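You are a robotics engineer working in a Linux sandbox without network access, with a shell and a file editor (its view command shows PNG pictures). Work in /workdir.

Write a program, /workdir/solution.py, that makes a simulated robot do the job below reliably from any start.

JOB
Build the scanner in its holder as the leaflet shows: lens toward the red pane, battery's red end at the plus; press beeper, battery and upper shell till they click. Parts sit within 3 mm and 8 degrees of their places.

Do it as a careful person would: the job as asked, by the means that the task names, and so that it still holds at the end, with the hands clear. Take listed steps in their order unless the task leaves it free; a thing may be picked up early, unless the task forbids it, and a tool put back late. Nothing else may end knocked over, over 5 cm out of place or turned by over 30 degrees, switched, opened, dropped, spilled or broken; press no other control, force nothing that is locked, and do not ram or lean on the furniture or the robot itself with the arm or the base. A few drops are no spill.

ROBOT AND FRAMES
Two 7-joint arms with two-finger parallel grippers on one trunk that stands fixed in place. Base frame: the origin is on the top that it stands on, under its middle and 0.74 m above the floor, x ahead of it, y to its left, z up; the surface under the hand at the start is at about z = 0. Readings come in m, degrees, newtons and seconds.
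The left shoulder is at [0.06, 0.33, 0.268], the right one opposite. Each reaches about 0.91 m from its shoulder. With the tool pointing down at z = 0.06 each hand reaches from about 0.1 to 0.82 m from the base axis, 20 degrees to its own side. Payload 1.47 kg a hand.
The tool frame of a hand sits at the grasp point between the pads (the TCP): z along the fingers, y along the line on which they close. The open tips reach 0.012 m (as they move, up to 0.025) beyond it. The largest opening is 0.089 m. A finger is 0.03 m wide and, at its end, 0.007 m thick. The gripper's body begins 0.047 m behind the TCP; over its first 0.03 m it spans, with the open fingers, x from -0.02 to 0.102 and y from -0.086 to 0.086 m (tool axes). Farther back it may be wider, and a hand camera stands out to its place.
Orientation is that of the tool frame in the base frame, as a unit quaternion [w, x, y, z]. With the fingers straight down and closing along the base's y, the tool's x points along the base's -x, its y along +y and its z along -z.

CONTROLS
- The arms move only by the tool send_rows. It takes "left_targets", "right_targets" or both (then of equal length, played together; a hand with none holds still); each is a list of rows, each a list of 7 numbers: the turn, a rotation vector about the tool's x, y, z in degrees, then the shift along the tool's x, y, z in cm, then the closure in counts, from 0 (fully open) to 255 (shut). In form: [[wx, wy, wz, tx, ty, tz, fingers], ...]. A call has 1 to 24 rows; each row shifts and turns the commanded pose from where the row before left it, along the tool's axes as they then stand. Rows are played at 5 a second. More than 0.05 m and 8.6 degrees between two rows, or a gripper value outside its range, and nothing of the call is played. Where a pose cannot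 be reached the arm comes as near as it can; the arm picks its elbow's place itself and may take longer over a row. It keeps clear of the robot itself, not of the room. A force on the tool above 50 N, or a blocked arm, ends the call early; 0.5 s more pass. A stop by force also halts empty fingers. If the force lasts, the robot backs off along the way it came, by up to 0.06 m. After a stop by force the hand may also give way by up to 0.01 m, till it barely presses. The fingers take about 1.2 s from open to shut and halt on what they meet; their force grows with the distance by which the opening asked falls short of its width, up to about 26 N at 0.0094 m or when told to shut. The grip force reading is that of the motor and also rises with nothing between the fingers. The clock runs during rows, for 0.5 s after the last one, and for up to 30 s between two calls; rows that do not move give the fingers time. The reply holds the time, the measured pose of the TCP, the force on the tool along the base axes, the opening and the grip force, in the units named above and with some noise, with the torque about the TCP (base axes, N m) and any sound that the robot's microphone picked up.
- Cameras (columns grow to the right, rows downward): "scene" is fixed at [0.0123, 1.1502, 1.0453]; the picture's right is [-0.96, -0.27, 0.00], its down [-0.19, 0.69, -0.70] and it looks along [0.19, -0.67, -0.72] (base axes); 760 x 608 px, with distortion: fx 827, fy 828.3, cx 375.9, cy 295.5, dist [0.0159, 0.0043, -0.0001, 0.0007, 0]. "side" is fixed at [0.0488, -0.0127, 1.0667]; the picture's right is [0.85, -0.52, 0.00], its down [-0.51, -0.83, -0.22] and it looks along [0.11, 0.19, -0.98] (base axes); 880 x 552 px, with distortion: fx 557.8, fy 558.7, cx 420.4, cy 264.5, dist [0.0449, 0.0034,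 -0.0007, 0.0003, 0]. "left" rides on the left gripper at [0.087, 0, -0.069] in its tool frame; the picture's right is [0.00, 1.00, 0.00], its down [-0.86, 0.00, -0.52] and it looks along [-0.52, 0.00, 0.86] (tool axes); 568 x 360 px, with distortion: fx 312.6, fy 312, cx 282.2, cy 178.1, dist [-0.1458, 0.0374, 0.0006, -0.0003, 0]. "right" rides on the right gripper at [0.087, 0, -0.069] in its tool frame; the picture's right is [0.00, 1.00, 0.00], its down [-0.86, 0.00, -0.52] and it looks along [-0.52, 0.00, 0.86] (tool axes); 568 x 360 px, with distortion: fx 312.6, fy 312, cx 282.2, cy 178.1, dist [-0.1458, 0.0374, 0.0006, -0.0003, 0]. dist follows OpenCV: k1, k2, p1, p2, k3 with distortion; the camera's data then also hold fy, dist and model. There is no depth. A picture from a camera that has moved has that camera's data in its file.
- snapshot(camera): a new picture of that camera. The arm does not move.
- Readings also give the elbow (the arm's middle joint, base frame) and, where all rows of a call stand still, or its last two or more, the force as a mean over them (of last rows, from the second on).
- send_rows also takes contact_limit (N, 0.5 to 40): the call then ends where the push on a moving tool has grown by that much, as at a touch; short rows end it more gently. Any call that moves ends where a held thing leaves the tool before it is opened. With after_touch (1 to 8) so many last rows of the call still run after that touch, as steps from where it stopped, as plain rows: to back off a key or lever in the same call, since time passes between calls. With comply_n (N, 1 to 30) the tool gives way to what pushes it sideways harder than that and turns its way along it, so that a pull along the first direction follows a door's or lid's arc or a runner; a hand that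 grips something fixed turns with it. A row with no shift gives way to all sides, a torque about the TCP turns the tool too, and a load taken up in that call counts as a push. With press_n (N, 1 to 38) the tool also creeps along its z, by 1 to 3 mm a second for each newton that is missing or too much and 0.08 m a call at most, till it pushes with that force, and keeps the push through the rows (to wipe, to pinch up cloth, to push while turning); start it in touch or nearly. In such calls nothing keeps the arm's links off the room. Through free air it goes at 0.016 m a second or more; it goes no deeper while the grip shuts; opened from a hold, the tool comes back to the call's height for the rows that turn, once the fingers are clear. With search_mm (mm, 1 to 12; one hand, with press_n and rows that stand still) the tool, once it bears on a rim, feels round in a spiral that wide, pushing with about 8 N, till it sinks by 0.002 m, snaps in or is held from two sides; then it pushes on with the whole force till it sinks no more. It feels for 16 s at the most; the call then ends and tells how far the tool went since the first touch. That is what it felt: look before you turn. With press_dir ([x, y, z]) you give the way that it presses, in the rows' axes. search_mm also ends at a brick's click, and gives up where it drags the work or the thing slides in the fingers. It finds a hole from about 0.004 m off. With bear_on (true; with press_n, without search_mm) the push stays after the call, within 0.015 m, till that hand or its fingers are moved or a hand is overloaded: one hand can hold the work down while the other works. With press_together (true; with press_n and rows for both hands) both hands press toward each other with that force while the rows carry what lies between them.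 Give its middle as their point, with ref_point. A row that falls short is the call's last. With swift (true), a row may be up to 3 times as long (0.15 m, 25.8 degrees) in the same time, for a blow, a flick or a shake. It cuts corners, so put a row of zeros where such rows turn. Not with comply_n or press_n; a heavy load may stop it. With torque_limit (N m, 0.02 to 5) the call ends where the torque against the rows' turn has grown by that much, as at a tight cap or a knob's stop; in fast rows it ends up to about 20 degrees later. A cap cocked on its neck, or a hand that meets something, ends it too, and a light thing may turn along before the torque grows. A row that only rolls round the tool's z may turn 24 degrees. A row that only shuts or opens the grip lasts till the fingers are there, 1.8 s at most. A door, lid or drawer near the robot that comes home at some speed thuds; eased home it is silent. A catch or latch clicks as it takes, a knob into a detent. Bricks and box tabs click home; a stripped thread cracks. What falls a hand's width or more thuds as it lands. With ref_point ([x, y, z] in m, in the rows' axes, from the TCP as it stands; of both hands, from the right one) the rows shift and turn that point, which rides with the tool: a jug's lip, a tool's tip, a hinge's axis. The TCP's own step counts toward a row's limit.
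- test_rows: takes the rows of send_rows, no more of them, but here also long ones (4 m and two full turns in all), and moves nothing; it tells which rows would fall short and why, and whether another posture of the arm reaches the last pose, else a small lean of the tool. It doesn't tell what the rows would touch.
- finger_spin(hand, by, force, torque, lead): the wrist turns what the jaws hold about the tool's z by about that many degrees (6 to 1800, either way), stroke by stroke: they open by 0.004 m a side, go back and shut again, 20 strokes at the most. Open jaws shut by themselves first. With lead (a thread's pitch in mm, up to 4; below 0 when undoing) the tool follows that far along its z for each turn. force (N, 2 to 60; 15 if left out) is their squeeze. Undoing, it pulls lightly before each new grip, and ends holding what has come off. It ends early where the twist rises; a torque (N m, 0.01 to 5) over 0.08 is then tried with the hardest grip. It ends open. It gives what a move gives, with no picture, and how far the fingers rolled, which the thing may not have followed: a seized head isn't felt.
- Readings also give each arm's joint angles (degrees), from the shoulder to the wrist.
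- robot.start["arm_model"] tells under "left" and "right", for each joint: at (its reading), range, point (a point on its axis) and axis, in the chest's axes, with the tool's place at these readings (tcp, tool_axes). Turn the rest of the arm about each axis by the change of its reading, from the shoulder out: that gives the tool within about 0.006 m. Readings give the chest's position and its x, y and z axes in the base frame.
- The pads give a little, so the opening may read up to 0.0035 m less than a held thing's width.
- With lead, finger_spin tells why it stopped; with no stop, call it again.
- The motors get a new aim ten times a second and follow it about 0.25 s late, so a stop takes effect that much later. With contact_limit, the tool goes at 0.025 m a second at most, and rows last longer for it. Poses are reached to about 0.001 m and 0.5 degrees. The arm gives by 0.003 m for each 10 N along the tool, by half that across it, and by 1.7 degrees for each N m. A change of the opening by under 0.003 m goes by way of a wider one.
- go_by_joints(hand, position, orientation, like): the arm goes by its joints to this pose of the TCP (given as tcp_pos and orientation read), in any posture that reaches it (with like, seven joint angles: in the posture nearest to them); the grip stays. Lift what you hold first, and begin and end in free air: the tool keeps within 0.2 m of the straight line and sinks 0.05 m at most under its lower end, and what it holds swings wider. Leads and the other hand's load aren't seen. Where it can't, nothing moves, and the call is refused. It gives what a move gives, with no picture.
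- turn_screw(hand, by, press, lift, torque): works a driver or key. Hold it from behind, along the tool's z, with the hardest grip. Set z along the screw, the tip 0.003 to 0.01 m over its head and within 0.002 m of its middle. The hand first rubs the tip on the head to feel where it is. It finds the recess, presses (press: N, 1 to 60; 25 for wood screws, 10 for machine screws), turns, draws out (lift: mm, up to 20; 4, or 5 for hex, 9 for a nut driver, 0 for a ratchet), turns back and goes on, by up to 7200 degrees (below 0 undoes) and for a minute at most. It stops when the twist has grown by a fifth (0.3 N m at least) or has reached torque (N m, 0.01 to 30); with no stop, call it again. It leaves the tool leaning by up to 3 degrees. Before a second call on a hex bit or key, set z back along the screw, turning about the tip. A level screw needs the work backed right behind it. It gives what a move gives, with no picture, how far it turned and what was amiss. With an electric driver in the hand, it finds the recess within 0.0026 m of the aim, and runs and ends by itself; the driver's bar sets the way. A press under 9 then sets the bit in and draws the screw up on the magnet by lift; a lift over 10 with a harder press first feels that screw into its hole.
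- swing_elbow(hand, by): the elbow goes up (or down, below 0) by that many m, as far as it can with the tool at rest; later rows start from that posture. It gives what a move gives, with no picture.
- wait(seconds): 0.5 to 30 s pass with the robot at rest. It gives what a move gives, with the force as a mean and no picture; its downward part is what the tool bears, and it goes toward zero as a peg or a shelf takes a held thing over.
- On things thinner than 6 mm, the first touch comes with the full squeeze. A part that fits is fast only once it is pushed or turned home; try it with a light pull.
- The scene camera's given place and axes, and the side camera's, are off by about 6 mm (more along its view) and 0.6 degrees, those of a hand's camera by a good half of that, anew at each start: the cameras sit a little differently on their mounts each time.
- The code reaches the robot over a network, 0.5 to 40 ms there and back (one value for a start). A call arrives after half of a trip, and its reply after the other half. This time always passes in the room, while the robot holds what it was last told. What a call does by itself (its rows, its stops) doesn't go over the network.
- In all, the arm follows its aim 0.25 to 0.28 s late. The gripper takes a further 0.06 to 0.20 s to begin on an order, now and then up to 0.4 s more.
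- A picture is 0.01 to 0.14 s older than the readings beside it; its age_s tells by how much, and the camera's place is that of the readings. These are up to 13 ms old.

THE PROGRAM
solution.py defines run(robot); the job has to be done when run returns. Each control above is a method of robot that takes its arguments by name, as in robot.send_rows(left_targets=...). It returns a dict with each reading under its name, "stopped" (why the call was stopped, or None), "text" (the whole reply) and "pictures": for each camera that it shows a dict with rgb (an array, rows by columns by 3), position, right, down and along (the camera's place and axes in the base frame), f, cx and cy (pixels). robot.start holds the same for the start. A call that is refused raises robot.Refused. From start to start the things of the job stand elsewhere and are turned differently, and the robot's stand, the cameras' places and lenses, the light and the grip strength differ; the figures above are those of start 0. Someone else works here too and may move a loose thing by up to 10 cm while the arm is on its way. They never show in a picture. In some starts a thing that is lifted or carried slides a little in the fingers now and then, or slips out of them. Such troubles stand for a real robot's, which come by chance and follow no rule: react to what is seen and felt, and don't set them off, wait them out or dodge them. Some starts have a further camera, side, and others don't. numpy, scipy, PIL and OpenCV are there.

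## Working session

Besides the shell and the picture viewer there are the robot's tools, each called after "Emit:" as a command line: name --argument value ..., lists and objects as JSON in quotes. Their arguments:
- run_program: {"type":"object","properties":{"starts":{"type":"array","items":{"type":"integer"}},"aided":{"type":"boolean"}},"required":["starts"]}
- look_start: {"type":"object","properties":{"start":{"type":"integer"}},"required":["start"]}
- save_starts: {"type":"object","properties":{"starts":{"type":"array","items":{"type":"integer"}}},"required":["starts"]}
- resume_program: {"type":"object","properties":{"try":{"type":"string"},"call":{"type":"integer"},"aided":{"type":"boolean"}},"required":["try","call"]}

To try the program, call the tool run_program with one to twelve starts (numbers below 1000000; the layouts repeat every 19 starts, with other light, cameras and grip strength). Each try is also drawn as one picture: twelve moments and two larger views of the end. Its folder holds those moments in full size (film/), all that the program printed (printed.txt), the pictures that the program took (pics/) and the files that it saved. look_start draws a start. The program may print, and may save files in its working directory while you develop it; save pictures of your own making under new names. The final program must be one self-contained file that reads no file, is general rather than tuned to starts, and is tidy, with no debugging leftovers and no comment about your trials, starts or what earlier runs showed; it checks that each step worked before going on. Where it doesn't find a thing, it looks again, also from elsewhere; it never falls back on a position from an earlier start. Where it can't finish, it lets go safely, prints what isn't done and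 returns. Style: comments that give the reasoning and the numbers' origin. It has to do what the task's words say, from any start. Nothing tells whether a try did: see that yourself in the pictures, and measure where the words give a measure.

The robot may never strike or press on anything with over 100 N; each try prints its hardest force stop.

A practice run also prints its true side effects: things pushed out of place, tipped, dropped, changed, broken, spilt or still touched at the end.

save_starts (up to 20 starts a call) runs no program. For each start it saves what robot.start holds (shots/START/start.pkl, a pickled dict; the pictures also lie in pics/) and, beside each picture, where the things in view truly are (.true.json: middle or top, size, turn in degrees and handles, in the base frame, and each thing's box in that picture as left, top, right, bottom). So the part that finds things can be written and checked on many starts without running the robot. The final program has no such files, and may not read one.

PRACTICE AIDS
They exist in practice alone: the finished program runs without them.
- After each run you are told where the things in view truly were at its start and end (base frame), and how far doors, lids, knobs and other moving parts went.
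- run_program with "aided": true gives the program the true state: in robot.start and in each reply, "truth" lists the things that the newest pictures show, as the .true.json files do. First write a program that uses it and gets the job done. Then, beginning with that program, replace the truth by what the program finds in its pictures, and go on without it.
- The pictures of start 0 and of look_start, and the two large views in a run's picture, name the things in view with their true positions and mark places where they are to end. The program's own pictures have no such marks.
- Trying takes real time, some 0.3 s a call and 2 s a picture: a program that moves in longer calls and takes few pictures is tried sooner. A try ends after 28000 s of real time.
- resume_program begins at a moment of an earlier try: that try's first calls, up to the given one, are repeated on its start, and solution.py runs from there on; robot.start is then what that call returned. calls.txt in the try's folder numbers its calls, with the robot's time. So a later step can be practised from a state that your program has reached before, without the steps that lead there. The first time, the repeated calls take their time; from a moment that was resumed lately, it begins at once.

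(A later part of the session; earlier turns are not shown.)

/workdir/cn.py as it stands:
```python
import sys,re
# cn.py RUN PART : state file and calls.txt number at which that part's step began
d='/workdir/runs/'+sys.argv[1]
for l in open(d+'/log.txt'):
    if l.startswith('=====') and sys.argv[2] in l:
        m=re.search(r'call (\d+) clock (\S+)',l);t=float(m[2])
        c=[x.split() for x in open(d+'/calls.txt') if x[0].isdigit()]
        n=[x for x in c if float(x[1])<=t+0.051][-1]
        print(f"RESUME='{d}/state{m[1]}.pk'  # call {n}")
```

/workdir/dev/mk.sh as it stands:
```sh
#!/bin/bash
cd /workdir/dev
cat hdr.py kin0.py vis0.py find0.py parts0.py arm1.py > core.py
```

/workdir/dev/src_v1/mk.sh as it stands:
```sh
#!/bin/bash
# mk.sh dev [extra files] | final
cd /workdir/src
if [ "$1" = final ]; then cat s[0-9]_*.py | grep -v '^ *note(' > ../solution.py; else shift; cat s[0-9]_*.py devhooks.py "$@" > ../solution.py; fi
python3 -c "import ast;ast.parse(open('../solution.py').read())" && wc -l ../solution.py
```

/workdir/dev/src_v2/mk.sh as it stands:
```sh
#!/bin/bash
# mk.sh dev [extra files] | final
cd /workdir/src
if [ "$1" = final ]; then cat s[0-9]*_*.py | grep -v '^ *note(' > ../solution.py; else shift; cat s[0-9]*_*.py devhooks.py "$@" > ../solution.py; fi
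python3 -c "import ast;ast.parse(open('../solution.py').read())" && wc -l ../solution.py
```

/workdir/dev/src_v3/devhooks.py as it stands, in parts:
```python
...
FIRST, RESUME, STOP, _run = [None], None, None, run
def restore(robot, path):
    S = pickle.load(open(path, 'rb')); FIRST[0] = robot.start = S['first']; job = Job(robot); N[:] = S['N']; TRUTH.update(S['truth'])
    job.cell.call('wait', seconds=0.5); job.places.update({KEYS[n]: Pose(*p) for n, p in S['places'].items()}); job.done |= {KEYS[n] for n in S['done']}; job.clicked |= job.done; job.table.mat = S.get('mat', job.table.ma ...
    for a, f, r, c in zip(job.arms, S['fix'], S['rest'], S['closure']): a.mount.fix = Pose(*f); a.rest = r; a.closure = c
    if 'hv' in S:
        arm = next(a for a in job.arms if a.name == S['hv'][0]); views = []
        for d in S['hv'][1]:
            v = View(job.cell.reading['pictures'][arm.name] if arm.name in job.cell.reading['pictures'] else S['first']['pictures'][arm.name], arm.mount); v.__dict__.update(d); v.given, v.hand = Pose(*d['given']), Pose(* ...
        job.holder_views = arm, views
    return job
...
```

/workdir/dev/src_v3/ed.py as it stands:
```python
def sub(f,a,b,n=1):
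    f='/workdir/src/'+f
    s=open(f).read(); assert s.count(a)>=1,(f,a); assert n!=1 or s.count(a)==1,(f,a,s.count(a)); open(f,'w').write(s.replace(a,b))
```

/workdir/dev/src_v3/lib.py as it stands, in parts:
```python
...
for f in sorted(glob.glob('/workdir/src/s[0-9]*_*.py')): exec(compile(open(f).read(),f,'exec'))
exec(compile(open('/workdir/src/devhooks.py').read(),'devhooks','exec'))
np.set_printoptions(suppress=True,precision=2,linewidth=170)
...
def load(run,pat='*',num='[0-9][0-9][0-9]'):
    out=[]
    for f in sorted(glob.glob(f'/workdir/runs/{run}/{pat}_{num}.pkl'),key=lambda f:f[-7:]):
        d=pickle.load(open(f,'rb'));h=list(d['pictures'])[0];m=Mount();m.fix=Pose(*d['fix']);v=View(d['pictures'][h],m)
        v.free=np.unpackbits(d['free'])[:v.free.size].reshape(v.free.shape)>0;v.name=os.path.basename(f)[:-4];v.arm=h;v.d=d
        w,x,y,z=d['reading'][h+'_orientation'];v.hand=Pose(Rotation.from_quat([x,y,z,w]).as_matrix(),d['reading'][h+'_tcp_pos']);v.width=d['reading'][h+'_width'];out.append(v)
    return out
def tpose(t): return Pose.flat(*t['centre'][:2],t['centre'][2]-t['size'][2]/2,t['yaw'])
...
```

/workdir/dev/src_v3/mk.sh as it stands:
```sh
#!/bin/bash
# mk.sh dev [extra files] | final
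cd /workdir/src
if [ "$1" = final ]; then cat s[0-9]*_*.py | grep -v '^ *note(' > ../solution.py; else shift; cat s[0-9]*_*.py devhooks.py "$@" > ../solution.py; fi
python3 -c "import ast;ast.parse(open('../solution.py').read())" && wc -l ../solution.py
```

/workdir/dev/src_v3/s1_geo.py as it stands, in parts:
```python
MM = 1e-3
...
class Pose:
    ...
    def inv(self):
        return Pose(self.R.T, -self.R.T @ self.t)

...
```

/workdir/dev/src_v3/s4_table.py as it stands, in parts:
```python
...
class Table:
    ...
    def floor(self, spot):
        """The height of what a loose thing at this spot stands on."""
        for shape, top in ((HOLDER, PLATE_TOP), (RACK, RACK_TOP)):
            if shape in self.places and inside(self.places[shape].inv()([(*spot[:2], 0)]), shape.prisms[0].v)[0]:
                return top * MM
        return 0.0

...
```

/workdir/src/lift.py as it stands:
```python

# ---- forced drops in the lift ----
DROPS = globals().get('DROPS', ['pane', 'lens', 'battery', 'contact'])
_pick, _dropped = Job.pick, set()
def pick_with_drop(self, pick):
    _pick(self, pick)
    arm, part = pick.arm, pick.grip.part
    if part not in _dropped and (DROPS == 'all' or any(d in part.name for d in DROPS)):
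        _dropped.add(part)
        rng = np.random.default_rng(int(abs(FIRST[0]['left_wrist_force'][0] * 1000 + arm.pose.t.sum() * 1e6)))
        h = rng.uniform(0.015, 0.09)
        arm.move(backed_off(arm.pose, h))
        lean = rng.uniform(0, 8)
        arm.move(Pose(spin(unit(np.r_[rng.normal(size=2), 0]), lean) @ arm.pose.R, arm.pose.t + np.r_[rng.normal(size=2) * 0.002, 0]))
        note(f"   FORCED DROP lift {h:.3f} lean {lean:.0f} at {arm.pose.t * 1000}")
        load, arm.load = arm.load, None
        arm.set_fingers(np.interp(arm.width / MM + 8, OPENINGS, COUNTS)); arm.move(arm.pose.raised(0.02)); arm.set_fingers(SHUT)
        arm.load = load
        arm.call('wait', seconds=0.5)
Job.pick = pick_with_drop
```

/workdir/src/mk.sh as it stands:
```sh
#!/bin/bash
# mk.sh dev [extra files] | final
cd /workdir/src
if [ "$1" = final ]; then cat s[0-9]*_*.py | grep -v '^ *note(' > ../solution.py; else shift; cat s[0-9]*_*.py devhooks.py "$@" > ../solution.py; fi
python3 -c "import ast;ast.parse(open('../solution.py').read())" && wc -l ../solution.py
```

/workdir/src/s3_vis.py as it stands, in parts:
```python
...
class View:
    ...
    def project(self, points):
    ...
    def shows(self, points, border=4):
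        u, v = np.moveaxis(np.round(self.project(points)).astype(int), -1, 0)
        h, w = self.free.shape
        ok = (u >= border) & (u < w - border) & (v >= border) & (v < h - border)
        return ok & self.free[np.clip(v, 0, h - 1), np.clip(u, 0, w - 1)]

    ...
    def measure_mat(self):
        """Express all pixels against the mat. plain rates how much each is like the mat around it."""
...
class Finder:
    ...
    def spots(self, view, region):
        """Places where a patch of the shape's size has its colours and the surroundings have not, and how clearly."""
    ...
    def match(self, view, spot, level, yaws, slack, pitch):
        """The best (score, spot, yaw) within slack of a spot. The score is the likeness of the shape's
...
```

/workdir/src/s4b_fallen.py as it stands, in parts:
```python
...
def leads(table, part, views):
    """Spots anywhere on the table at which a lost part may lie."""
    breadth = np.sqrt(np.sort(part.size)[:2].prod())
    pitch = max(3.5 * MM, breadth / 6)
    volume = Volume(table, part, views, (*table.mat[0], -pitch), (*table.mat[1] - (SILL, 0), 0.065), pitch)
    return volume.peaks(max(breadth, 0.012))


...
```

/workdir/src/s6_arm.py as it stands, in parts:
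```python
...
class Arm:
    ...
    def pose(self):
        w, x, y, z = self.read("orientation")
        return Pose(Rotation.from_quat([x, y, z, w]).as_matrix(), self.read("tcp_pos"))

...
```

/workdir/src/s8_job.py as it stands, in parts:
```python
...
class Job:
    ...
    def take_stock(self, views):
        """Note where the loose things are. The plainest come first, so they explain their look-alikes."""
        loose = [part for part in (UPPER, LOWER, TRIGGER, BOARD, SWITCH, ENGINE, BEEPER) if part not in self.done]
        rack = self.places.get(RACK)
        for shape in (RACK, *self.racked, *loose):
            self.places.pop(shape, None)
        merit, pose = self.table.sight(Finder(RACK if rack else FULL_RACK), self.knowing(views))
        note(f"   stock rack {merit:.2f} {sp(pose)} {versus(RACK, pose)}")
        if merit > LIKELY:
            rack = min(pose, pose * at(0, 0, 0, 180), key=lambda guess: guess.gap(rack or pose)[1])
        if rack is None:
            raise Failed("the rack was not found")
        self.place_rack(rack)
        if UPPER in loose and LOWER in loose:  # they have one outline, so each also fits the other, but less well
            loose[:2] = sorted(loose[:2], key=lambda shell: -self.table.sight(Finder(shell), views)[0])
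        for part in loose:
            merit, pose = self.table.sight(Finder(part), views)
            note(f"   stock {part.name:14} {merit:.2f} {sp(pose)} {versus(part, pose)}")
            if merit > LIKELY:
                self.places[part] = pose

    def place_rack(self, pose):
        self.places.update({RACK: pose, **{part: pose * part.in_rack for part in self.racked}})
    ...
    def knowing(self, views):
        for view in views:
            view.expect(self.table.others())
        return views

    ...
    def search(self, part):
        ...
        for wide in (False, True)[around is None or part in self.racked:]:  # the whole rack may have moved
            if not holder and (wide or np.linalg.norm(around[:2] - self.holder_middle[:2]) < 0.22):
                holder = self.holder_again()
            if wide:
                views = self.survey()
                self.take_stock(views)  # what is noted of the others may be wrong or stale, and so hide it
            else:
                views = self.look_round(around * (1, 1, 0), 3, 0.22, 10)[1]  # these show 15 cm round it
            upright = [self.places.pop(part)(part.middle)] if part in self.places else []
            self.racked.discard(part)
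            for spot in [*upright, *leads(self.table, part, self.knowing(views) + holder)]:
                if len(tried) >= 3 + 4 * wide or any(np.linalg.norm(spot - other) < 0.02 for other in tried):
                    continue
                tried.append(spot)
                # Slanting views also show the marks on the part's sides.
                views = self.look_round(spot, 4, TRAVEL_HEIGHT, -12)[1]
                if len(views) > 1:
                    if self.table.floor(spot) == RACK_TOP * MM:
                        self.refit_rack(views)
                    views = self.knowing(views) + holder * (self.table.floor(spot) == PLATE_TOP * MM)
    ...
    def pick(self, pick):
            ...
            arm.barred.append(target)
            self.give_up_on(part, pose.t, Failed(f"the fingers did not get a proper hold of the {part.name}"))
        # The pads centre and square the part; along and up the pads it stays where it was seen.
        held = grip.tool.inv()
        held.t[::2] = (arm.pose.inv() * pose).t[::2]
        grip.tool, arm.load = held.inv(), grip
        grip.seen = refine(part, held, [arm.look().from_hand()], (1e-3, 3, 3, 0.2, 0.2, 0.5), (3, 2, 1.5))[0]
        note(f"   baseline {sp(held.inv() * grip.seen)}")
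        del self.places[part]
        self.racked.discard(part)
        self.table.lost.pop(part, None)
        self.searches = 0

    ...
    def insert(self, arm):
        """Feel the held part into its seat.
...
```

```bash
cd /workdir/src; cat > /tmp/e.py <<'EOF'
from ed import sub
sub('s8_job.py','''        del self.places[part]
        self.racked.discard(part)
''','''        del self.places[part]
''')
sub('s8_job.py','''        self.places[part] = pose
        distance, angle''','''        self.places[part] = pose
        self.racked.discard(part)
        distance, angle''')
sub('s8_job.py','''            upright = [self.places.pop(part)(part.middle)] if part in self.places else []
            self.racked.discard(part)
            for spot in [*upright, *leads(self.table, part, self.knowing(views) + holder)]:
''','''            spots = [self.places.pop(part)(part.middle)] if part in self.places else []
            self.racked.discard(part)
            spots += list(leads(self.table, part, self.knowing(views) + holder))
            if around is not None:  # it may well lie where it was lost, and not stand out there
                spots.insert(1, np.r_[around[:2], self.table.floor(around) + 0.008])
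            for spot in spots:
''')
sub('devhooks.py','''job.table.mat = S.get('mat', job.table.mat)''','''job.table.mat = S.get('mat', job.table.mat); job.racked = {p for p in job.racked if p not in job.done and p in job.places}''')
EOF
python3 - < /tmp/e.py; python3 /workdir/cn.py 040_start59 contact; python3 /workdir/cn.py 040_start60 contact; sed -n '/def search/,/# Handling/p' s8_job.py
```

```text
RESUME='/workdir/runs/040_start59/state669.pk'  # call ['710', '1085.2', 's', 'snapshot']
RESUME='/workdir/runs/040_start60/state553.pk'  # call ['585', '896.5', 's', 'snapshot']
    def search(self, part):
        """Find a part that may lie anyhow: first round where it was lost, then all over the table."""
        around, holder, tried, best = self.table.lost.get(part), [], [], (LIKELY, None)
        # If the last find did not lead to a hold, it takes a better one to end the search early.
        enough, self.searches = 1.05 + 0.1 * self.searches, self.searches + 1
        for wide in (False, True)[around is None or part in self.racked:]:  # the whole rack may have moved
            if not holder and (wide or np.linalg.norm(around[:2] - self.holder_middle[:2]) < 0.22):
                holder = self.holder_again()
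            if wide:
                views = self.survey()
                self.take_stock(views)  # what is noted of the others may be wrong or stale, and so hide it
            else:
                views = self.look_round(around * (1, 1, 0), 3, 0.22, 10)[1]  # these show 15 cm round it
            spots = [self.places.pop(part)(part.middle)] if part in self.places else []
            self.racked.discard(part)
            spots += list(leads(self.table, part, self.knowing(views) + holder))
            if around is not None:  # it may well lie where it was lost, and not stand out there
                spots.insert(1, np.r_[around[:2], self.table.floor(around) + 0.008])
            for spot in spots:
                if len(tried) >= 3 + 4 * wide or any(np.linalg.norm(spot - other) < 0.02 for other in tried):
                    continue
                tried.append(spot)
                # Slanting views also show the marks on the part's sides.
                views = self.look_round(spot, 4, TRAVEL_HEIGHT, -12)[1]
                if len(views) > 1:
                    if self.table.floor(spot) == RACK_TOP * MM:
                        self.refit_rack(views)
                    views = self.knowing(views) + holder * (self.table.floor(spot) == PLATE_TOP * MM)
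                    merit, pose = locate(self.table, part, views, spot, self.cell.random)
                    note(f"   search {part.name} at {spot * 1000} views {len(views)} {merit:.2f} {sp(pose)} {versus(part, pose)}")
                    best = max(best, (merit, pose), key=lambda found: found[0])
                if best[0] > enough:
                    break
            if best[0] > enough:
                break
        if best[1] is None:
            raise Failed(f"the {part.name} was not found")
        self.places[part] = self.table.foot_first(part, best[1])

    # Handling
```

```bash
cd /workdir; for s in 57 58 59 60; do echo "## $s"; awk '/===== red pane/{p=1} /===== circuit/{p=0} p' runs/040_start$s/log.txt | grep "=====\|FORCED\|search\|relay\|Trying\|shut\|put \|BARRED\|REFUSED\|moved\|AMISS" | sed 's/  */ /g; s/views 4 //' | cut -c1-150; done
```

```text
## 57
===== red pane call 105 clock 160.8 cpu 28
 shut 30.2 of 30.0 [ 0.48 -0.15 -0.09] False
 FORCED DROP lift 0.018 lean 4 at [254.1 110.6 64.7]
Trying again: the red pane slipped out of the fingers.
 search red pane at [242. 89.5 10.5] 1.28 [233.29 98.11 9.46] yaw -88.2 tilt 64.1 <err [ 0.62 0.56 -0.51] yaw -0.2 tilt 117>
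 relay right 0.0 w 29.8 [248.36 99.07 44.35] yaw -173.1 tilt 165.0 -> 0.3 [350. 360. 0.] yaw 0.0 tilt 0.0
 shut 29.8 of 29.8 [ 0.41 0.56 -0.45] False
Trying again: the red pane slipped out of the fingers.
 search red pane at [144. 285.5 3.5] views 2 1.69 [141.04 267.35 1.9 ] yaw -35.7 tilt 90.0 <err [ 0.74 -0.3 -0.1 ] yaw 0.3 tilt 90>
 relay right 0.3 w 23.0 [167.16 262.77 27.03] yaw -35.7 tilt 125.0 -> 0.0 [230. 390. 14.9] yaw -150.0 tilt 90.0
 shut 22.4 of 23.0 [ 0.14 0.02 -0.03] False
 REFUSED [ 49.3 31.2 14.7 105.7 62.1 55.9 -125.1] [ 65.51 42.57 3.67 81.78 40.11 40.05 100. ] it found no way there; nothing moved
 put [-0.72 0.81 0.9 ] true [0.65 0.44 0.36] tilt 90
 moved
 relay left 0.0 w 3.8 [254.49 405.34 45.22] yaw -150.0 tilt 155.0 -> 1.3 [230. 390. 0.] yaw -60.0 tilt 0.0
 shut 3.9 of 3.8 [-0.28 0.72 -0.52] False
 put [1.7 0.38 1.15] true [-0.54 0.27 0.91] tilt 10
 moved
 shut 29.9 of 30.0 [ 0.91 -2.13 0.06] False
===== lamp lens call 256 clock 421.5 cpu 75
 shut 13.7 of 14.0 [-0.31 -0.04 -0.93] False
 FORCED DROP lift 0.019 lean 2 at [300.5 106.8 66.3]
Trying again: the lamp lens slipped out of the fingers.
 search lamp lens at [298. 121. 24.5] 1.33 [299.95 105.04 12.25] yaw 97.9 tilt 49.5 <err [ 0.86 0.71 -0.27] yaw -0.1 tilt 50>
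 relay right 0.0 w 3.8 [298.78 116.38 47.82] yaw 97.7 tilt 179.4 -> 0.3 [320. 390. 0.] yaw 90.0 tilt 0.0
 shut 3.9 of 3.8 [-0.84 0.55 -1.12] False
 put [ 0.8 1.92 -0.38] true [ 0.05 0. -0.9 ] tilt 1
 moved
 shut 14.3 of 14.0 [ 0.69 -1.52 -0.63] False
## 58
===== red pane call 125 clock 205.3 cpu 44
 shut 29.8 of 30.0 [ 1.28 -0.42 0.11] False
 FORCED DROP lift 0.078 lean 5 at [ 235.9 -129.2 126.2]
Trying again: the red pane slipped out of the fingers.
 REFUSED [-15.1 -57.8 37.3 161.5 36.4 82.4 32.4] [-31.26 -81.42 45.66 173.16 51.11 96.63 30. ] it found no way there; nothing moved
 search red pane at [ 177.5 -196. 7. ] 1.20 [ 177.93 -185.14 9.9 ] yaw -108.0 tilt 90.0 <err [-0.14 0.3 -0.1 ] yaw -0.0 tilt 90>
 relay right 1.6 w 29.8 [ 168.95 -182.22 31.97] yaw 162.0 tilt 125.0 -> 0.1 [260. -60. 0.] yaw -90.0 tilt 0.0
Trying again: the right arm finds no clear way.
 relay left 1.6 w 29.8 [ 168.95 -182.22 31.97] yaw 162.0 tilt 125.0 -> 0.1 [260. -60. 0.] yaw -90.0 tilt 0.0
 shut 30.2 of 29.8 [-0.19 0.77 0.13] False
 put [-1.37 -2.3 1.46] true [ 0.8 -0.22 0.17] tilt 179
 moved
 shut 30.1 of 30.0 [ 1.11 -0.18 -0.09] False
===== lamp lens call 215 clock 347.4 cpu 65
 shut 14.3 of 14.0 [-0.79 -1.06 0.17] False
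 FORCED DROP lift 0.040 lean 7 at [ 268.2 -139.7 88.9]
Trying again: the lamp lens slipped out of the fingers.
 REFUSED [ 38. -13.8 -4. 148.5 7.2 55.5 29.5] [-36.01 -88.6 57.78 168.23 68.99 100.09 65. ] it found no way there; nothing moved
 search lamp lens at [ 251. -136.5 10.5] 1.16 [ 251.11 -154.95 9.9 ] yaw -172.9 tilt 90.0 <err [-0.32 -0.54 -0.1 ] yaw 0.1 tilt 90>
 relay left 0.0 w 23.0 [ 249.68 -143.54 33.69] yaw 6.9 tilt 180.0 -> 0.0 [260. -60. 1.9] yaw 120.0 tilt 90.0
 shut 23.2 of 23.0 [-0.32 -0.03 -0.39] False
 put [ 0.06 -0.05 -0.19] true [-0.14 0.15 0.1 ] tilt 90
 moved
 relay left 0.5 w 13.8 [238.12 -73. 29.35] yaw 30.0 tilt 145.0 -> 0.2 [260. -60. 0.] yaw 90.0 tilt 0.0
 REFUSED [ 50.6 2.4 13.7 132.6 -0.6 44.9 4.9] [ 73.8 13.11 9.41 121.39 -37.49 66.53 -45. ] it found no way there; nothing moved
 BARRED left hand would fall short: row 4, 5, 6 (row 4: the arm would meet the other arm; short by 0.01 m and 1.0 degrees; another posture of the arm 
Trying again: the left arm cannot reach down there.
 relay left 0.0 w 13.8 [246.6 -68.33 26.72] yaw 31.0 tilt 180.0 -> 0.0 [260. -60. 1.9] yaw 90.0 tilt 90.0
 shut 13.9 of 13.8 [-0.55 -0.35 -0.72] False
 put [ 0.7 -0.2 -0.92] true [ 0.13 -0.17 -0.34] tilt 90
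 moved
 relay left 0.5 w 13.8 [235.94 -60.21 29.35] yaw -0.0 tilt 145.0 -> 0.2 [260. -60. 0.] yaw 90.0 tilt 0.0
 shut 13.8 of 13.8 [ 0.32 -0.39 0.65] False
 put [ 0.35 -1.7 -0.21] true [-1.1 0.54 0.51] tilt 0
 moved
 shut 13.9 of 14.0 [ 0.93 -0.01 -0.33] False
## 59
===== red pane call 130 clock 208.0 cpu 41
 shut 30.3 of 30.0 [-0.21 -1.23 0.01] False
 FORCED DROP lift 0.076 lean 7 at [ 142.4 -141.1 123.9]
Trying again: the red pane slipped out of the fingers.
 search red pane at [ 111. -201.5 3.5] 1.48 [ 111.87 -180.2 9.06] yaw -13.1 tilt 100.7 <err [ 0.59 0.81 -0.08] yaw 18.9 tilt 81>
 relay right 0.0 w 29.8 [ 104.36 -179.3 35.91] yaw -61.1 tilt 151.4 -> 0.2 [320. -90. 1.9] yaw 0.0 tilt 90.0
 shut 30.2 of 29.8 [ 0.36 0.55 -0.31] False
 put [ 1. -0.21 -0.67] true [ 0.14 0.01 -0.29] tilt 91
 moved
 relay left 0.2 w 29.8 [ 321.01 -116.29 29.27] yaw 90.0 tilt 145.0 -> 0.4 [320. -60. 0.] yaw 180.0 tilt 0.0
 shut 29.0 of 29.8 [ 0.57 -0.61 -0.07] False
 put [1.1 1.87 0.01] true [-0.92 -0.15 -0.36] tilt 180
 moved
 shut 30.0 of 30.0 [ 1.32 -0.34 0.41] False
===== lamp lens call 229 clock 372.6 cpu 65
 shut 14.0 of 14.0 [-0.01 -0.39 -0.53] False
 FORCED DROP lift 0.038 lean 5 at [ 187.7 -133.2 84.8]
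Trying again: the lamp lens slipped out of the fingers.
 search lamp lens at [ 184.5 -166.5 10.5] 1.11 [ 188.64 -165.57 9.9 ] yaw 95.1 tilt 90.0 <err [ 0.19 0.4 -0.1 ] yaw 0.1 tilt 90>
 relay left 1.2 w 23.0 [ 176.31 -156.79 36.98] yaw 95.1 tilt 138.0 -> 0.1 [320. -90. 1.9] yaw 180.0 tilt 90.0
 shut 23.1 of 23.0 [ 0.32 0.19 -0.08] False
 put [ 0.15 -2.7 -0.27] true [ 0.75 -0.2 0.45] tilt 90
 moved
 relay left 0.2 w 13.8 [ 320.16 -118.13 29.35] yaw 90.0 tilt 145.0 -> 0.4 [320. -90. 0.] yaw -90.0 tilt 0.0
 shut 13.7 of 13.8 [1.03 0.92 0.05] False
 put [-0.15 0. -0.41] true [-0.62 0. 0.47] tilt 2
 moved
 shut 13.9 of 14.0 [-0.04 -0.43 0.67] False
## 60
===== red pane call 110 clock 184.8 cpu 43
 shut 29.9 of 30.0 [-0.9 -0.61 0.01] False
 FORCED DROP lift 0.052 lean 2 at [ 308.2 -215.2 98.9]
Trying again: the red pane slipped out of the fingers.
 search red pane at [ 308.5 -175.5 10.5] 1.42 [ 300.39 -194.07 9.9 ] yaw 125.5 tilt 90.0 <err [ 0.76 0.61 -0.1 ] yaw 1.5 tilt 90>
 relay left 0.0 w 29.8 [ 305.77 -190.23 33.5 ] yaw -6.3 tilt 180.0 -> 0.0 [350. 90. 1.9] yaw 30.0 tilt 90.0
 shut 30.0 of 29.8 [-0.79 1.17 -0.6 ] False
 put [ 1. -1.18 -0.6 ] true [-0.53 0.56 -0.11] tilt 90
 moved
 relay left 0.2 w 29.8 [363.79 66.72 29.27] yaw 120.0 tilt 145.0 -> 0.3 [350. 90. 0.] yaw -60.0 tilt 0.0
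 shut 30.3 of 29.8 [ 0.45 0.44 -0.07] False
 put [ 0.6 0.82 -0.19] true [-0.87 0.06 0.31] tilt 0
 moved
 shut 30.1 of 30.0 [ 0. -0.03 -0.29] False
===== lamp lens call 213 clock 354.6 cpu 73
 shut 13.9 of 14.0 [ 1.78 -0.85 -0.43] False
 FORCED DROP lift 0.016 lean 1 at [ 346.9 -201.2 63.4]
Trying again: the lamp lens slipped out of the fingers.
 search lamp lens at [ 347. -210.5 21. ] 1.22 [ 345.12 -215.6 25.69] yaw -90.4 tilt 125.2 <err [ 0.2 0.76 -0.93] yaw -16.4 tilt 54>
 relay left 0.0 w 3.8 [ 342.31 -209.44 46.62] yaw -80.9 tilt 175.1 -> 0.3 [ 290. -150. 0.] yaw 180.0 tilt 0.0
 shut 4.1 of 3.8 [-0.27 1.66 -0.52] False
 put [-0.89 -1.8 -3.22] true [ 1.93 0.32 -0.91] tilt 1
 moved
 shut 14.2 of 14.0 [0.75 1.01 0.17] False
```

```bash
cd /workdir/src; cat > t37.py <<'EOF'
from lib import *
ims=[]
for run,pat,name in (('040_start57','redpane','red scanner pane'),('040_start59','redpane','red scanner pane'),('040_start60','redpane','red scanner pane'),('040_start58','lamplens','green lamp lens'),('040_start59','lamplens','green lamp lens')):
    c=[]
    for v in load(run,pat):
        t=v.d['truth'][name];p=np.array(t['centre'])
        if v.d['caller']=='confirm' and 80<t['tilt']<100 and v.shows(p[None])[0]: c.append((np.linalg.norm(v.pose.t-p),v,p))
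    c.sort(key=lambda x:x[0])
    for d,v,p in c[:2]:
        u=v.project(p);im=cv2.getRectSubPix(np.ascontiguousarray(v.rgb[...,::-1]),(100,100),tuple(map(float,u)))
        ims.append(cv2.resize((255*(im/255.)**.7).astype(np.uint8),None,fx=3,fy=3,interpolation=cv2.INTER_CUBIC))
ims=ims[:10]+[ims[0]*0]*(10-len(ims))
cv2.imwrite('/tmp/a.png',np.vstack([np.hstack(ims[:5]),np.hstack(ims[5:])]))
EOF
python3 t37.py
```

```text
(no output)
```

View /tmp/a.png

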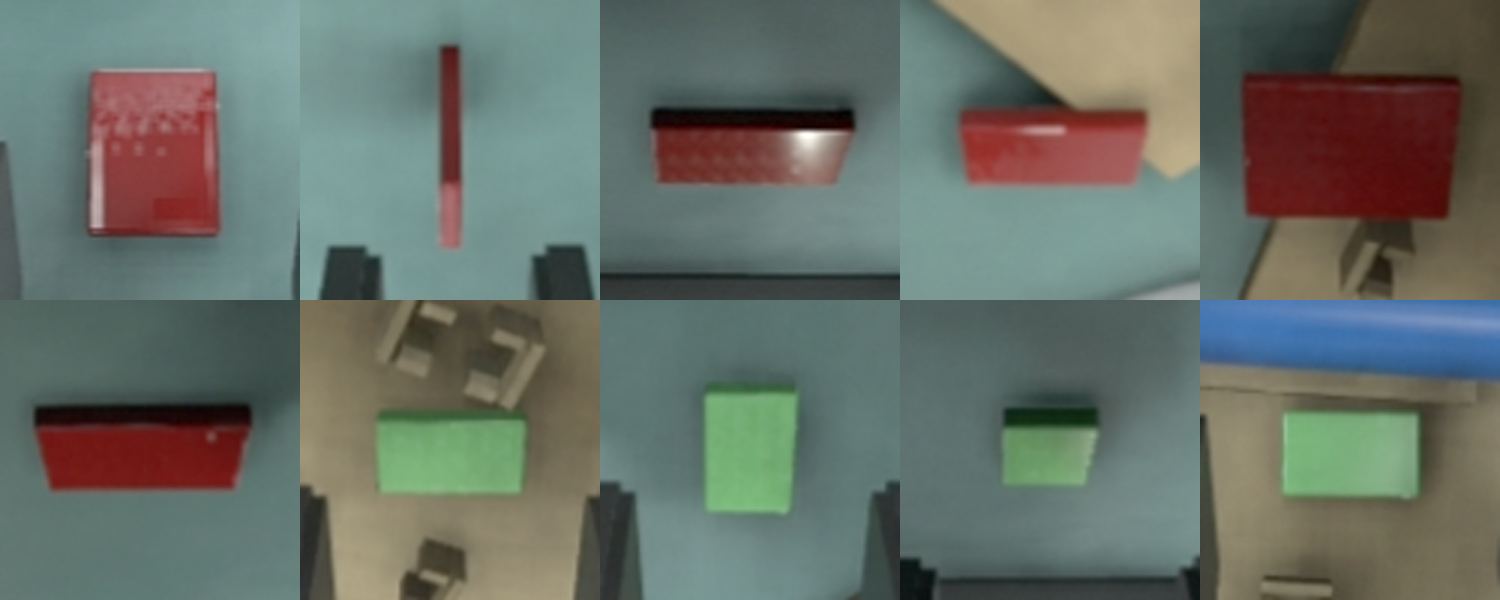

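```bash
cd /workdir/src; cat > /tmp/r.py <<'EOF'
RESUME='/workdir/runs/040_start59/state669.pk'; STOP=10; DROPS=['contact']
EOF
./mk.sh dev /tmp/r.py lift.py
```

```text
2277 ../solution.py
```

Emit:
resume_program --try "040_start59" --call 710 --aided true

```text
start 59: the program crashed; ended at 2342 s after 552 calls; force stops 0; side effects: none; picture: runs/043_start59/film.png
truly, at the start (base frame, m): lower scanner shell middle [0.266, 0.286, 0.011], turned -97.0 degrees; red scanner pane middle [0.138, -0.136, 0.02], turned -88.0 degrees; green lamp lens middle [0.183, -0.134, 0.02], turned -88.0 degrees; charging contact plate middle [0.228, -0.133, 0.02], turned -88.0 degrees; scan engine middle [0.18, -0.263, 0.011], turned 40.0 degrees; green circuit board middle [0.461, -0.241, 0.009], turned 52.0 degrees; white trigger switch middle [0.257, -0.054, 0.011], turned 60.0 degrees; orange trigger middle [0.36, 0.19, 0.011], turned -60.0 degrees; black beeper middle [0.343, -0.239, 0.008], turned -168.0 degrees; blue battery middle [0.185, -0.188, 0.017], turned -88.0 degrees; upper scanner shell middle [0.303, 0.492, 0.009], turned -109.0 degrees; leaflet middle [0.538, 0.093, 0.133], turned -93.0 degrees; small parts rack middle [0.184, -0.159, 0.008], turned -88.0 degrees
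truly, at the end (base frame, m): lower scanner shell middle [0.306, 0.05, 0.023], turned -90.0 degrees; red scanner pane middle [0.372, 0.092, 0.029], turned -15.0 degrees; green lamp lens middle [0.374, 0.032, 0.029], turned -105.0 degrees; charging contact plate middle [0.227, -0.131, 0.02], turned -86.0 degrees; scan engine middle [0.367, 0.074, 0.028], turned -105.0 degrees; green circuit board middle [0.356, 0.033, 0.03], turned -105.0 degrees; white trigger switch middle [0.318, 0.03, 0.028], turned -90.0 degrees; orange trigger middle [0.319, 0.05, 0.028], turned -90.0 degrees; black beeper middle [0.352, 0.024, 0.03], turned 129.0 degrees; blue battery middle [0.269, 0.029, 0.035], turned 97.0 degrees; upper scanner shell middle [0.303, 0.492, 0.009], turned -109.0 degrees; leaflet middle [0.538, 0.093, 0.133], turned -93.0 degrees; small parts rack middle [0.183, -0.158, 0.008], turned -87.0 degrees
Trying again: the contact plate slipped out of the fingers.
Trying again: the contact plate was not found.
Trying again: the contact plate was not found.
Trying again: the contact plate was not found.
Trying again: the contact plate was not found.
Trying again: the contact plate was not found.
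Traceback (most recent call last):
  File "solution.py", line 2139, in persist
    return step(*arguments)
  File "solution.py", line 2107, in fit
    self.search(part)
    ~~~~~~~~~~~^^^^^^
  File "solution.py", line 1830, in search
    raise Failed(f"the {part.name} was not found")
<run_path>.Failed: the contact plate was not found

The above exception was the direct cause of the following exception:

Traceback (most recent call last):
  File "solution.py", line 2251, in run
    if job.missing and PARTS.index(job.missing[0]) < (STOP or 11): job.build_in(job.missing[0])
                                                                   ~~~~~~~~~~~~^^^^^^^^^^^^^^^^
  File "solution.py", line 2232, in build_in
    return _build_in(self, part)
  File "solution.py", line 2155, in build_in
    self.persist(self.fit, part)
    ~~~~~~~~~~~~^^^^^^^^^^^^^^^^
  File "solution.py", line 2146, in persist
    raise Failed(str(trouble)) from trouble
<run_path>.Failed: the contact plate was not found
```

```bash
cd /workdir; cat > lr.sh <<'EOF'
#!/bin/bash
# lr.sh RUN_DIR [from part] : recovery digest
awk -v s="===== $2" 'index($0,s)==1{p=1} p' /workdir/runs/$1/log.txt | grep "=====\|FORCED\|search\|relay\|Trying\|Stopped\|shut\|put \|BARRED\|moved\|AMISS\| rack \|${3:-zzz}" | sed 's/  */ /g; s/views 4 //' | cut -c1-150
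EOF
chmod +x lr.sh; ./lr.sh 043_start59 contact confirm
```

```text
===== contact plate call 670 clock 1085.1 cpu 1
 rack 0.76 <err [-0.43 0.28 -0. ] yaw 0.2 tilt 0>
 confirm 0.83 0.56 <err [-0.09 -0.37 -0.45] yaw 0.6 tilt 0>
 confirm 0.76 0.60 <err [-0.02 -0.37 -0.45] yaw 0.2 tilt 0>
 shut 24.1 of 24.0 [ 0.95 0.31 -0.36] False
 FORCED DROP lift 0.026 lean 4 at [ 228.2 -130. 74.3]
Trying again: the contact plate slipped out of the fingers.
 REFUSED [ 67.9 5.5 2.5 114.5 -0.6 50. 0.5] [ 83.32 0.91 -11.98 116.16 1.53 60.75 -83.89] it found no way there; nothing moved
 search contact plate at [212.5 29.5 14. ] views 7 0.43 [218.57 32.24 24.31] yaw -135.0 tilt 132.7 <err [-16.07 166.94 -3.52] yaw -49.0 tilt 0>
 rack 0.62 <err [ 0.43 -0.27 -0. ] yaw 0.3 tilt 0>
 search contact plate at [ 225.58 -131.1 16. ] 0.54 [ 227.01 -130.76 31.1 ] yaw -67.0 tilt 180.0 <err [ 0.01 0.24 -0.45] yaw 19.0 tilt 0>
 REFUSED [ 2.7 -62.2 28.7 159.3 34.1 78.2 56.5] [ 48.27 -85.51 57.98 171.28 68.96 86. 110. ] it found no way there; nothing moved
 search contact plate at [-43. -51. 14.] views 2 0.46 [-29.93 -30.33 28.27] yaw 129.5 tilt 50.8 <err [-264.42 105.57 15.57] yaw 35.5 tilt 0>
 stock rack 1.61 [ 184.85 -159.89 -0. ] yaw 93.9 tilt 0.0 <err [ 1.85 -1.89 -0. ] yaw -179.1 tilt 0>
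 search contact plate at [212.5 1.5 14. ] views 7 0.19 [217.15 -15.18 14. ] yaw -7.3 tilt 90.0 <err [ -8.38 127.28 -6. ] yaw 78.7 tilt 0>
 search contact plate at [ 6. 288.5 3.5] views 2 0.73 [ 5.39 276.42 29.54] yaw -168.6 tilt 134.0 <err [-219.52 415.46 1.52] yaw -82.6 tilt 0>
Trying again: the contact plate was not found.
 REFUSED [ 11. -53.6 22.6 160.8 27.7 68.3 60.9] [ 66.11 -67.3 45.9 174.08 55.26 65.09 120. ] it found no way there; nothing moved
 search contact plate at [-50. -51. 7.] views 2 0.36 [-77.43 -63.62 19.71] yaw -33.2 tilt 110.8 <err [-307.54 77.71 -4.4 ] yaw 52.8 tilt 0>
 REFUSED [ 86. -59.5 7.5 127.9 -146.2 -64.5 79.3] [ 56.93 -67.55 19.79 138.36 -92.58 -22.74 75.72] it found no way there; nothing moved
 rack 0.72 <err [ 0.82 -0.35 -0. ] yaw 0.8 tilt 0>
 search contact plate at [ 225.58 -131.1 16. ] views 3 0.79 [ 227.22 -130.24 8. ] yaw 94.8 tilt 0.0 <err [ 0.22 0.76 -0.45] yaw 0.8 tilt 0>
 search contact plate at [212.5 29.5 14. ] views 7 0.45 [213.63 46.43 23.36] yaw 37.2 tilt 107.3 <err [-16.07 166.74 -0.08] yaw -56.8 tilt 0>
 stock rack 1.63 [ 183.76 -159.82 -0. ] yaw 93.9 tilt 0.0 <err [ 0.76 -1.82 -0. ] yaw -179.1 tilt 0>
 search contact plate at [212.5 54. 14. ] views 7 0.19 [211.9 48.08 18.21] yaw 134.2 tilt 89.3 <err [-15.2 190.63 -1.64] yaw 40.2 tilt 0>
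 search contact plate at [212.5 1.5 14. ] views 7 0.35 [214.1 -13.46 14.49] yaw -26.5 tilt 87.2 <err [-12.81 129.08 -4.95] yaw 59.5 tilt 0>
 search contact plate at [366.5 71.5 42. ] views 7 0.37 [368.49 84.46 37.81] yaw -18.4 tilt 76.7 <err [139.09 204.48 20.46] yaw 67.6 tilt 0>
Trying again: the contact plate was not found.
 REFUSED [ 10.3 -53.4 22.9 160.6 27.6 68.2 60.7] [ 64.7 -67.38 46.27 173.95 55.59 65.24 120. ] it found no way there; nothing moved
 search contact plate at [-43. -51. 10.5] views 2 0.51 [-41.04 -29.49 47.06] yaw 100.6 tilt 105.6 <err [-257.94 106.17 23.95] yaw 6.6 tilt 0>
 rack 0.70 <err [ 0.72 -0.49 -0. ] yaw 0.9 tilt 0>
 search contact plate at [ 225.58 -131.1 16. ] 0.73 [ 227.16 -130.34 8. ] yaw 95.1 tilt 0.0 <err [ 0.16 0.66 -0.45] yaw 1.1 tilt 0>
 search contact plate at [212.5 29.5 14. ] views 7 0.37 [210.74 16.69 19.1 ] yaw 120.6 tilt 110.1 <err [-16.06 158.53 -4.87] yaw 26.6 tilt 0>
 stock rack 1.63 [ 184.93 -160.3 -0. ] yaw 93.8 tilt 0.0 <err [ 1.93 -2.3 -0. ] yaw -179.2 tilt 0>
 search contact plate at [ 9.5 285. 3.5] views 2 0.74 [ 1.14 274.09 32.72] yaw -162.0 tilt 129.0 <err [-224.2 413.91 5.45] yaw -76.0 tilt 0>
 search contact plate at [212.5 1.5 14. ] views 7 0.36 [211.23 -12.27 16.89] yaw 125.6 tilt 79.8 <err [-13.8 129.93 -1.05] yaw 31.6 tilt 0>
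 search contact plate at [212.5 57.5 14. ] views 7 0.35 [213.9 70.87 7.93] yaw 6.2 tilt 78.5 <err [-11. 190.75 -9.78] yaw -87.8 tilt 0>
 REFUSED [ 48.5 -15.8 -4.8 150.1 6.4 55.7 30.1] [-26.3 -90.67 57.35 168.92 68.88 101.87 65. ] it found no way there; nothing moved
 search contact plate at [212.5 113.5 14. ] views 7 0.13 [219.73 102.84 27.5 ] yaw -69.4 tilt 127.9 <err [ -1.28 240.7 0.4 ] yaw 16.6 tilt 0>
Trying again: the contact plate was not found.
 REFUSED [ 2.3 -62.9 28.2 159.8 34.1 78.2 55.8] [ 47.74 -85.93 57.86 171.48 68.89 86.34 110. ] it found no way there; nothing moved
 search contact plate at [-39.5 -51. 14. ] views 2 0.41 [-32.31 -20.33 48.84] yaw 24.0 tilt 166.7 <err [-258.31 108.2 17.6 ] yaw -70.0 tilt 0>
 rack 0.68 <err [ 0.61 -0.4 -0. ] yaw 0.8 tilt 0>
 search contact plate at [ 225.58 -131.1 16. ] 0.72 [ 227.05 -130.47 8. ] yaw 93.4 tilt 0.0 <err [ 0.05 0.53 -0.45] yaw -0.6 tilt 0>
 search contact plate at [212.5 29.5 14. ] views 7 0.40 [211.86 12.64 20.73] yaw -45.7 tilt 102.6 <err [-16.49 154.84 -1.79] yaw 40.3 tilt 0>
 stock rack 1.62 [ 184.12 -160.07 -0. ] yaw 93.9 tilt 0.0 <err [ 1.12 -2.07 -0. ] yaw -179.1 tilt 0>
 search contact plate at [ 9.5 285. 3.5] views 2 0.72 [ -7.08 287.93 30.94] yaw 20.0 tilt 114.8 <err [-224.82 414.03 6.09] yaw -74.0 tilt 0>
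 REFUSED [ 46.9 -15.7 -3.2 149.9 6.9 55.9 30. ] [-26.3 -90.67 57.35 168.92 68.88 101.87 65. ] it found no way there; nothing moved
 search contact plate at [212.5 113.5 14. ] views 7 0.22 [219.64 105.41 23.6 ] yaw 136.9 tilt 136.3 <err [ -4.55 243.88 -4.76] yaw 42.9 tilt 0>
Trying again: the contact plate was not found.
 search contact plate at [212.5 29.5 14. ] views 7 0.44 [218.11 26.05 23.91] yaw 57.6 tilt 134.5 <err [-16.68 159.73 -4.19] yaw -36.4 tilt 0>
 rack 0.67 <err [ 0.53 -0.18 -0. ] yaw 0.4 tilt 0>
 search contact plate at [ 225.58 -131.1 16. ] 0.61 [ 241.96 -128.4 14.19] yaw 95.5 tilt 44.9 <err [6.91 1.38 2.38] yaw 1.5 tilt 0>
 REFUSED [ 2.1 -62.2 28.6 159.5 34. 78.2 56. ] [ 47.74 -85.93 57.86 171.48 68.89 86.34 110. ] it found no way there; nothing moved
 search contact plate at [-39.5 -51. 14. ] views 2 0.51 [-35.97 -30.42 59.47] yaw -43.4 tilt 171.7 <err [-262.06 99.18 28.04] yaw 42.6 tilt 0>
 stock rack 1.62 [ 184.42 -160.06 -0. ] yaw 93.8 tilt 0.0 <err [ 1.42 -2.06 -0. ] yaw -179.2 tilt 0>
 search contact plate at [366.5 71.5 42. ] views 7 0.37 [349.68 65.65 45.11] yaw 135.3 tilt 91.7 <err [131.54 204.06 24.77] yaw 41.3 tilt 0>
 search contact plate at [212.5 1.5 14. ] views 7 0.16 [221.23 -2.33 27.27] yaw -101.8 tilt 123.4 <err [ 1.39 122.2 0.91] yaw -15.8 tilt 0>
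 search contact plate at [212.5 113.5 14. ] views 7 0.16 [210.98 84.39 20.27] yaw -54.0 tilt 91.5 <err [-16.01 226.93 -0.04] yaw 32.0 tilt 0>
Trying again: the contact plate was not found.
 search contact plate at [212.5 29.5 14. ] views 7 0.44 [210.38 45.91 19.74] yaw 51.1 tilt 81.7 <err [-15.9 165.51 1.4 ] yaw -42.9 tilt 0>
 rack 0.67 <err [ 0.49 -0.28 -0. ] yaw 0.4 tilt 0>
 search contact plate at [ 225.58 -131.1 16. ] 0.59 [ 225.88 -121.14 26.21] yaw -85.8 tilt 115.3 <err [-0.18 -0.54 1.28] yaw 0.2 tilt 0>
 REFUSED [ 2.8 -62.1 28.1 159.5 33.9 78.3 55.9] [ 49.25 -85.51 57.56 171.63 68.55 85.87 110. ] it found no way there; nothing moved
 search contact plate at [-46.5 -51. 10.5] views 2 0.49 [-36.39 -31.11 58.15] yaw -117.5 tilt 178.4 <err [-263.07 99.87 26.6 ] yaw -31.5 tilt 0>
 stock rack 1.64 [ 185.31 -159.73 -0. ] yaw 93.8 tilt 0.0 <err [ 2.31 -1.73 -0. ] yaw -179.2 tilt 0>
 search contact plate at [ 9.5 285. 3.5] views 2 0.74 [ -1.75 273.68 35.17] yaw 166.3 tilt 134.6 <err [-224.68 411.81 7.05] yaw 72.3 tilt 0>
 search contact plate at [212.5 1.5 14. ] views 7 0.29 [222.27 -12.91 18.25] yaw -8.0 tilt 90.1 <err [ -7.68 129.25 -1.77] yaw 78.0 tilt 0>
 search contact plate at [212.5 54. 14. ] views 7 0.24 [213.78 72.54 19.34] yaw -163.0 tilt 112.3 <err [-17.58 193.79 -5.06] yaw -77.0 tilt 0>
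 REFUSED [ 48.7 -15.6 -5.1 150. 6.5 55.9 30.2] [-26.3 -90.67 57.35 168.92 68.88 101.87 65. ] it found no way there; nothing moved
 search contact plate at [212.5 113.5 14. ] views 7 0.06 [221.45 110.16 18.92] yaw -163.0 tilt 95.3 <err [-12.08 231.69 -2.15] yaw -77.0 tilt 0>
```

```bash
cd /workdir/src; cat > t38.py <<'EOF'
from lib import *
import lib,re
lib.note=lambda *a:None
cases=[]
for f in sorted(glob.glob('/workdir/runs/0[3-9]*/log.txt')):
    pics=[];run=f.split('/')[-2]
    if run<'032': continue
    for l in open(f):
        if l.startswith('      pic'): pics.append(int(l.split()[1]))
        m=re.match(r'   search contact plate at \[(.*?)\] views (\d) (\S+) \[(.*?)\] yaw (\S+) tilt (\S+) <err \[(.*)\] yaw (\S+) tilt (\d+)',l)
        if m and max(abs(float(x)) for x in m[7].split())<35: cases.append((run,pics[-min(int(m[2]),4):],np.array([float(x) for x in m[1].split()])*MM,float(m[3]),int(m[9])))
if __name__=='__main__':
  ims=[]
  for run,nums,spot,old,tilt in cases:
    views=[v for n in nums for v in load(run,'*',f'{n:03d}')];d=views[-1].d;t=d['truth']['charging contact plate'];print(run,nums,old,t['centre'],t['yaw'],tilt)
    if len(ims)<12 and (run<'043' or len(ims)<12 and nums==next(c[1] for c in cases if c[0]==run)):
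      for v in views:
        u=v.project(np.array(t['centre']));im=cv2.getRectSubPix(np.ascontiguousarray(v.rgb[...,::-1]),(80,80),tuple(map(float,u)))
        ims.append(cv2.resize(im,None,fx=4,fy=4,interpolation=cv2.INTER_CUBIC))
    if run[:3]=='043' and old>.72:
        pose=tpose(t)
        for v in views:
            v.measure_mat();side=np.sign((pose.inv()(v.pose.t))[1])
            P={'steel':[(0,2*side,18),(10,2*side,18),(-10,2*side,18)],'gold':[(5,2*side,18),(-5,2*side,18)],'top':[(0,0,23),(10,0,23)],'gtop':[(5,0,23)],'wood':[(0,20*side,0),(25,0,0),(0,8*side,0)]}
            print('   ',{k:np.round(cv2.remap(v.hues,np.float32([v.project(pose(np.array(p)*MM))]),None,cv2.INTER_LINEAR)[0].mean(0),2).tolist().__repr__()[:0]+str(np.round(cv2.remap(v.hues,np.float32([v.project(pose(np.array(p)*MM))]),None,cv2.INTER_LINEAR)[0].mean(0),2)) for k,p in P.items()})
  ims=ims+[ims[0]*0]*(12-len(ims))
  cv2.imwrite('/tmp/a.png',np.vstack([np.hstack(ims[i:i+4]) for i in (0,4,8)]))
EOF
python3 t38.py
```

```text
038_start52 [317, 318, 319, 320] 1.74 [0.395, -0.102, 0.002] -73.0 90
043_start59 [180, 181, 182, 183] 0.54 [0.227, -0.131, 0.02] -86.0 0
043_start59 [207, 208, 209] 0.79 [0.227, -0.131, 0.02] -86.0 0
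    {'steel': '[ 0.28 -0.06  0.23]', 'gold': '[ 0.53 -0.95 -0.29]', 'top': '[ 0.3  -0.05  0.65]', 'gtop': '[ 0.44 -0.58  0.31]', 'wood': '[ 0.39 -0.26  0.16]'}
    {'steel': '[ 0.4  -0.3  -0.27]', 'gold': '[ 0.37 -0.17  0.02]', 'top': '[ 0.32 -0.07  0.5 ]', 'gtop': '[ 0.42 -0.4  -0.56]', 'wood': '[ 0.39 -0.22  0.06]'}
    {'steel': '[ 0.37 -0.24 -0.16]', 'gold': '[ 0.56 -1.01 -0.52]', 'top': '[ 0.25 -0.    0.63]', 'gtop': '[0.27 0.03 0.91]', 'wood': '[ 0.36 -0.19 -0.13]'}
043_start59 [242, 243, 244, 245] 0.73 [0.227, -0.131, 0.02] -86.0 0
    {'steel': '[ 0.31 -0.14  0.08]', 'gold': '[ 0.36 -0.21 -0.13]', 'top': '[ 0.29 -0.04  0.67]', 'gtop': '[ 0.44 -0.59  0.03]', 'wood': '[ 0.38 -0.26  0.14]'}
    {'steel': '[ 0.28 -0.06  0.24]', 'gold': '[ 0.54 -0.97 -0.29]', 'top': '[ 0.3  -0.06  0.64]', 'gtop': '[ 0.44 -0.58  0.34]', 'wood': '[ 0.38 -0.26  0.16]'}
    {'steel': '[ 0.4  -0.3  -0.28]', 'gold': '[ 0.37 -0.17 -0.02]', 'top': '[ 0.32 -0.06  0.51]', 'gtop': '[ 0.41 -0.39 -0.6 ]', 'wood': '[ 0.38 -0.22  0.04]'}
    {'steel': '[ 0.36 -0.22 -0.14]', 'gold': '[ 0.55 -1.08 -0.51]', 'top': '[ 0.25 -0.02  0.62]', 'gtop': '[0.27 0.01 0.9 ]', 'wood': '[ 0.36 -0.18 -0.15]'}
043_start59 [280, 281, 282, 283] 0.72 [0.227, -0.131, 0.02] -86.0 0
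043_start59 [312, 313, 314, 315] 0.61 [0.227, -0.131, 0.02] -86.0 0
043_start59 [347, 348, 349, 350] 0.59 [0.227, -0.131, 0.02] -86.0 0
```

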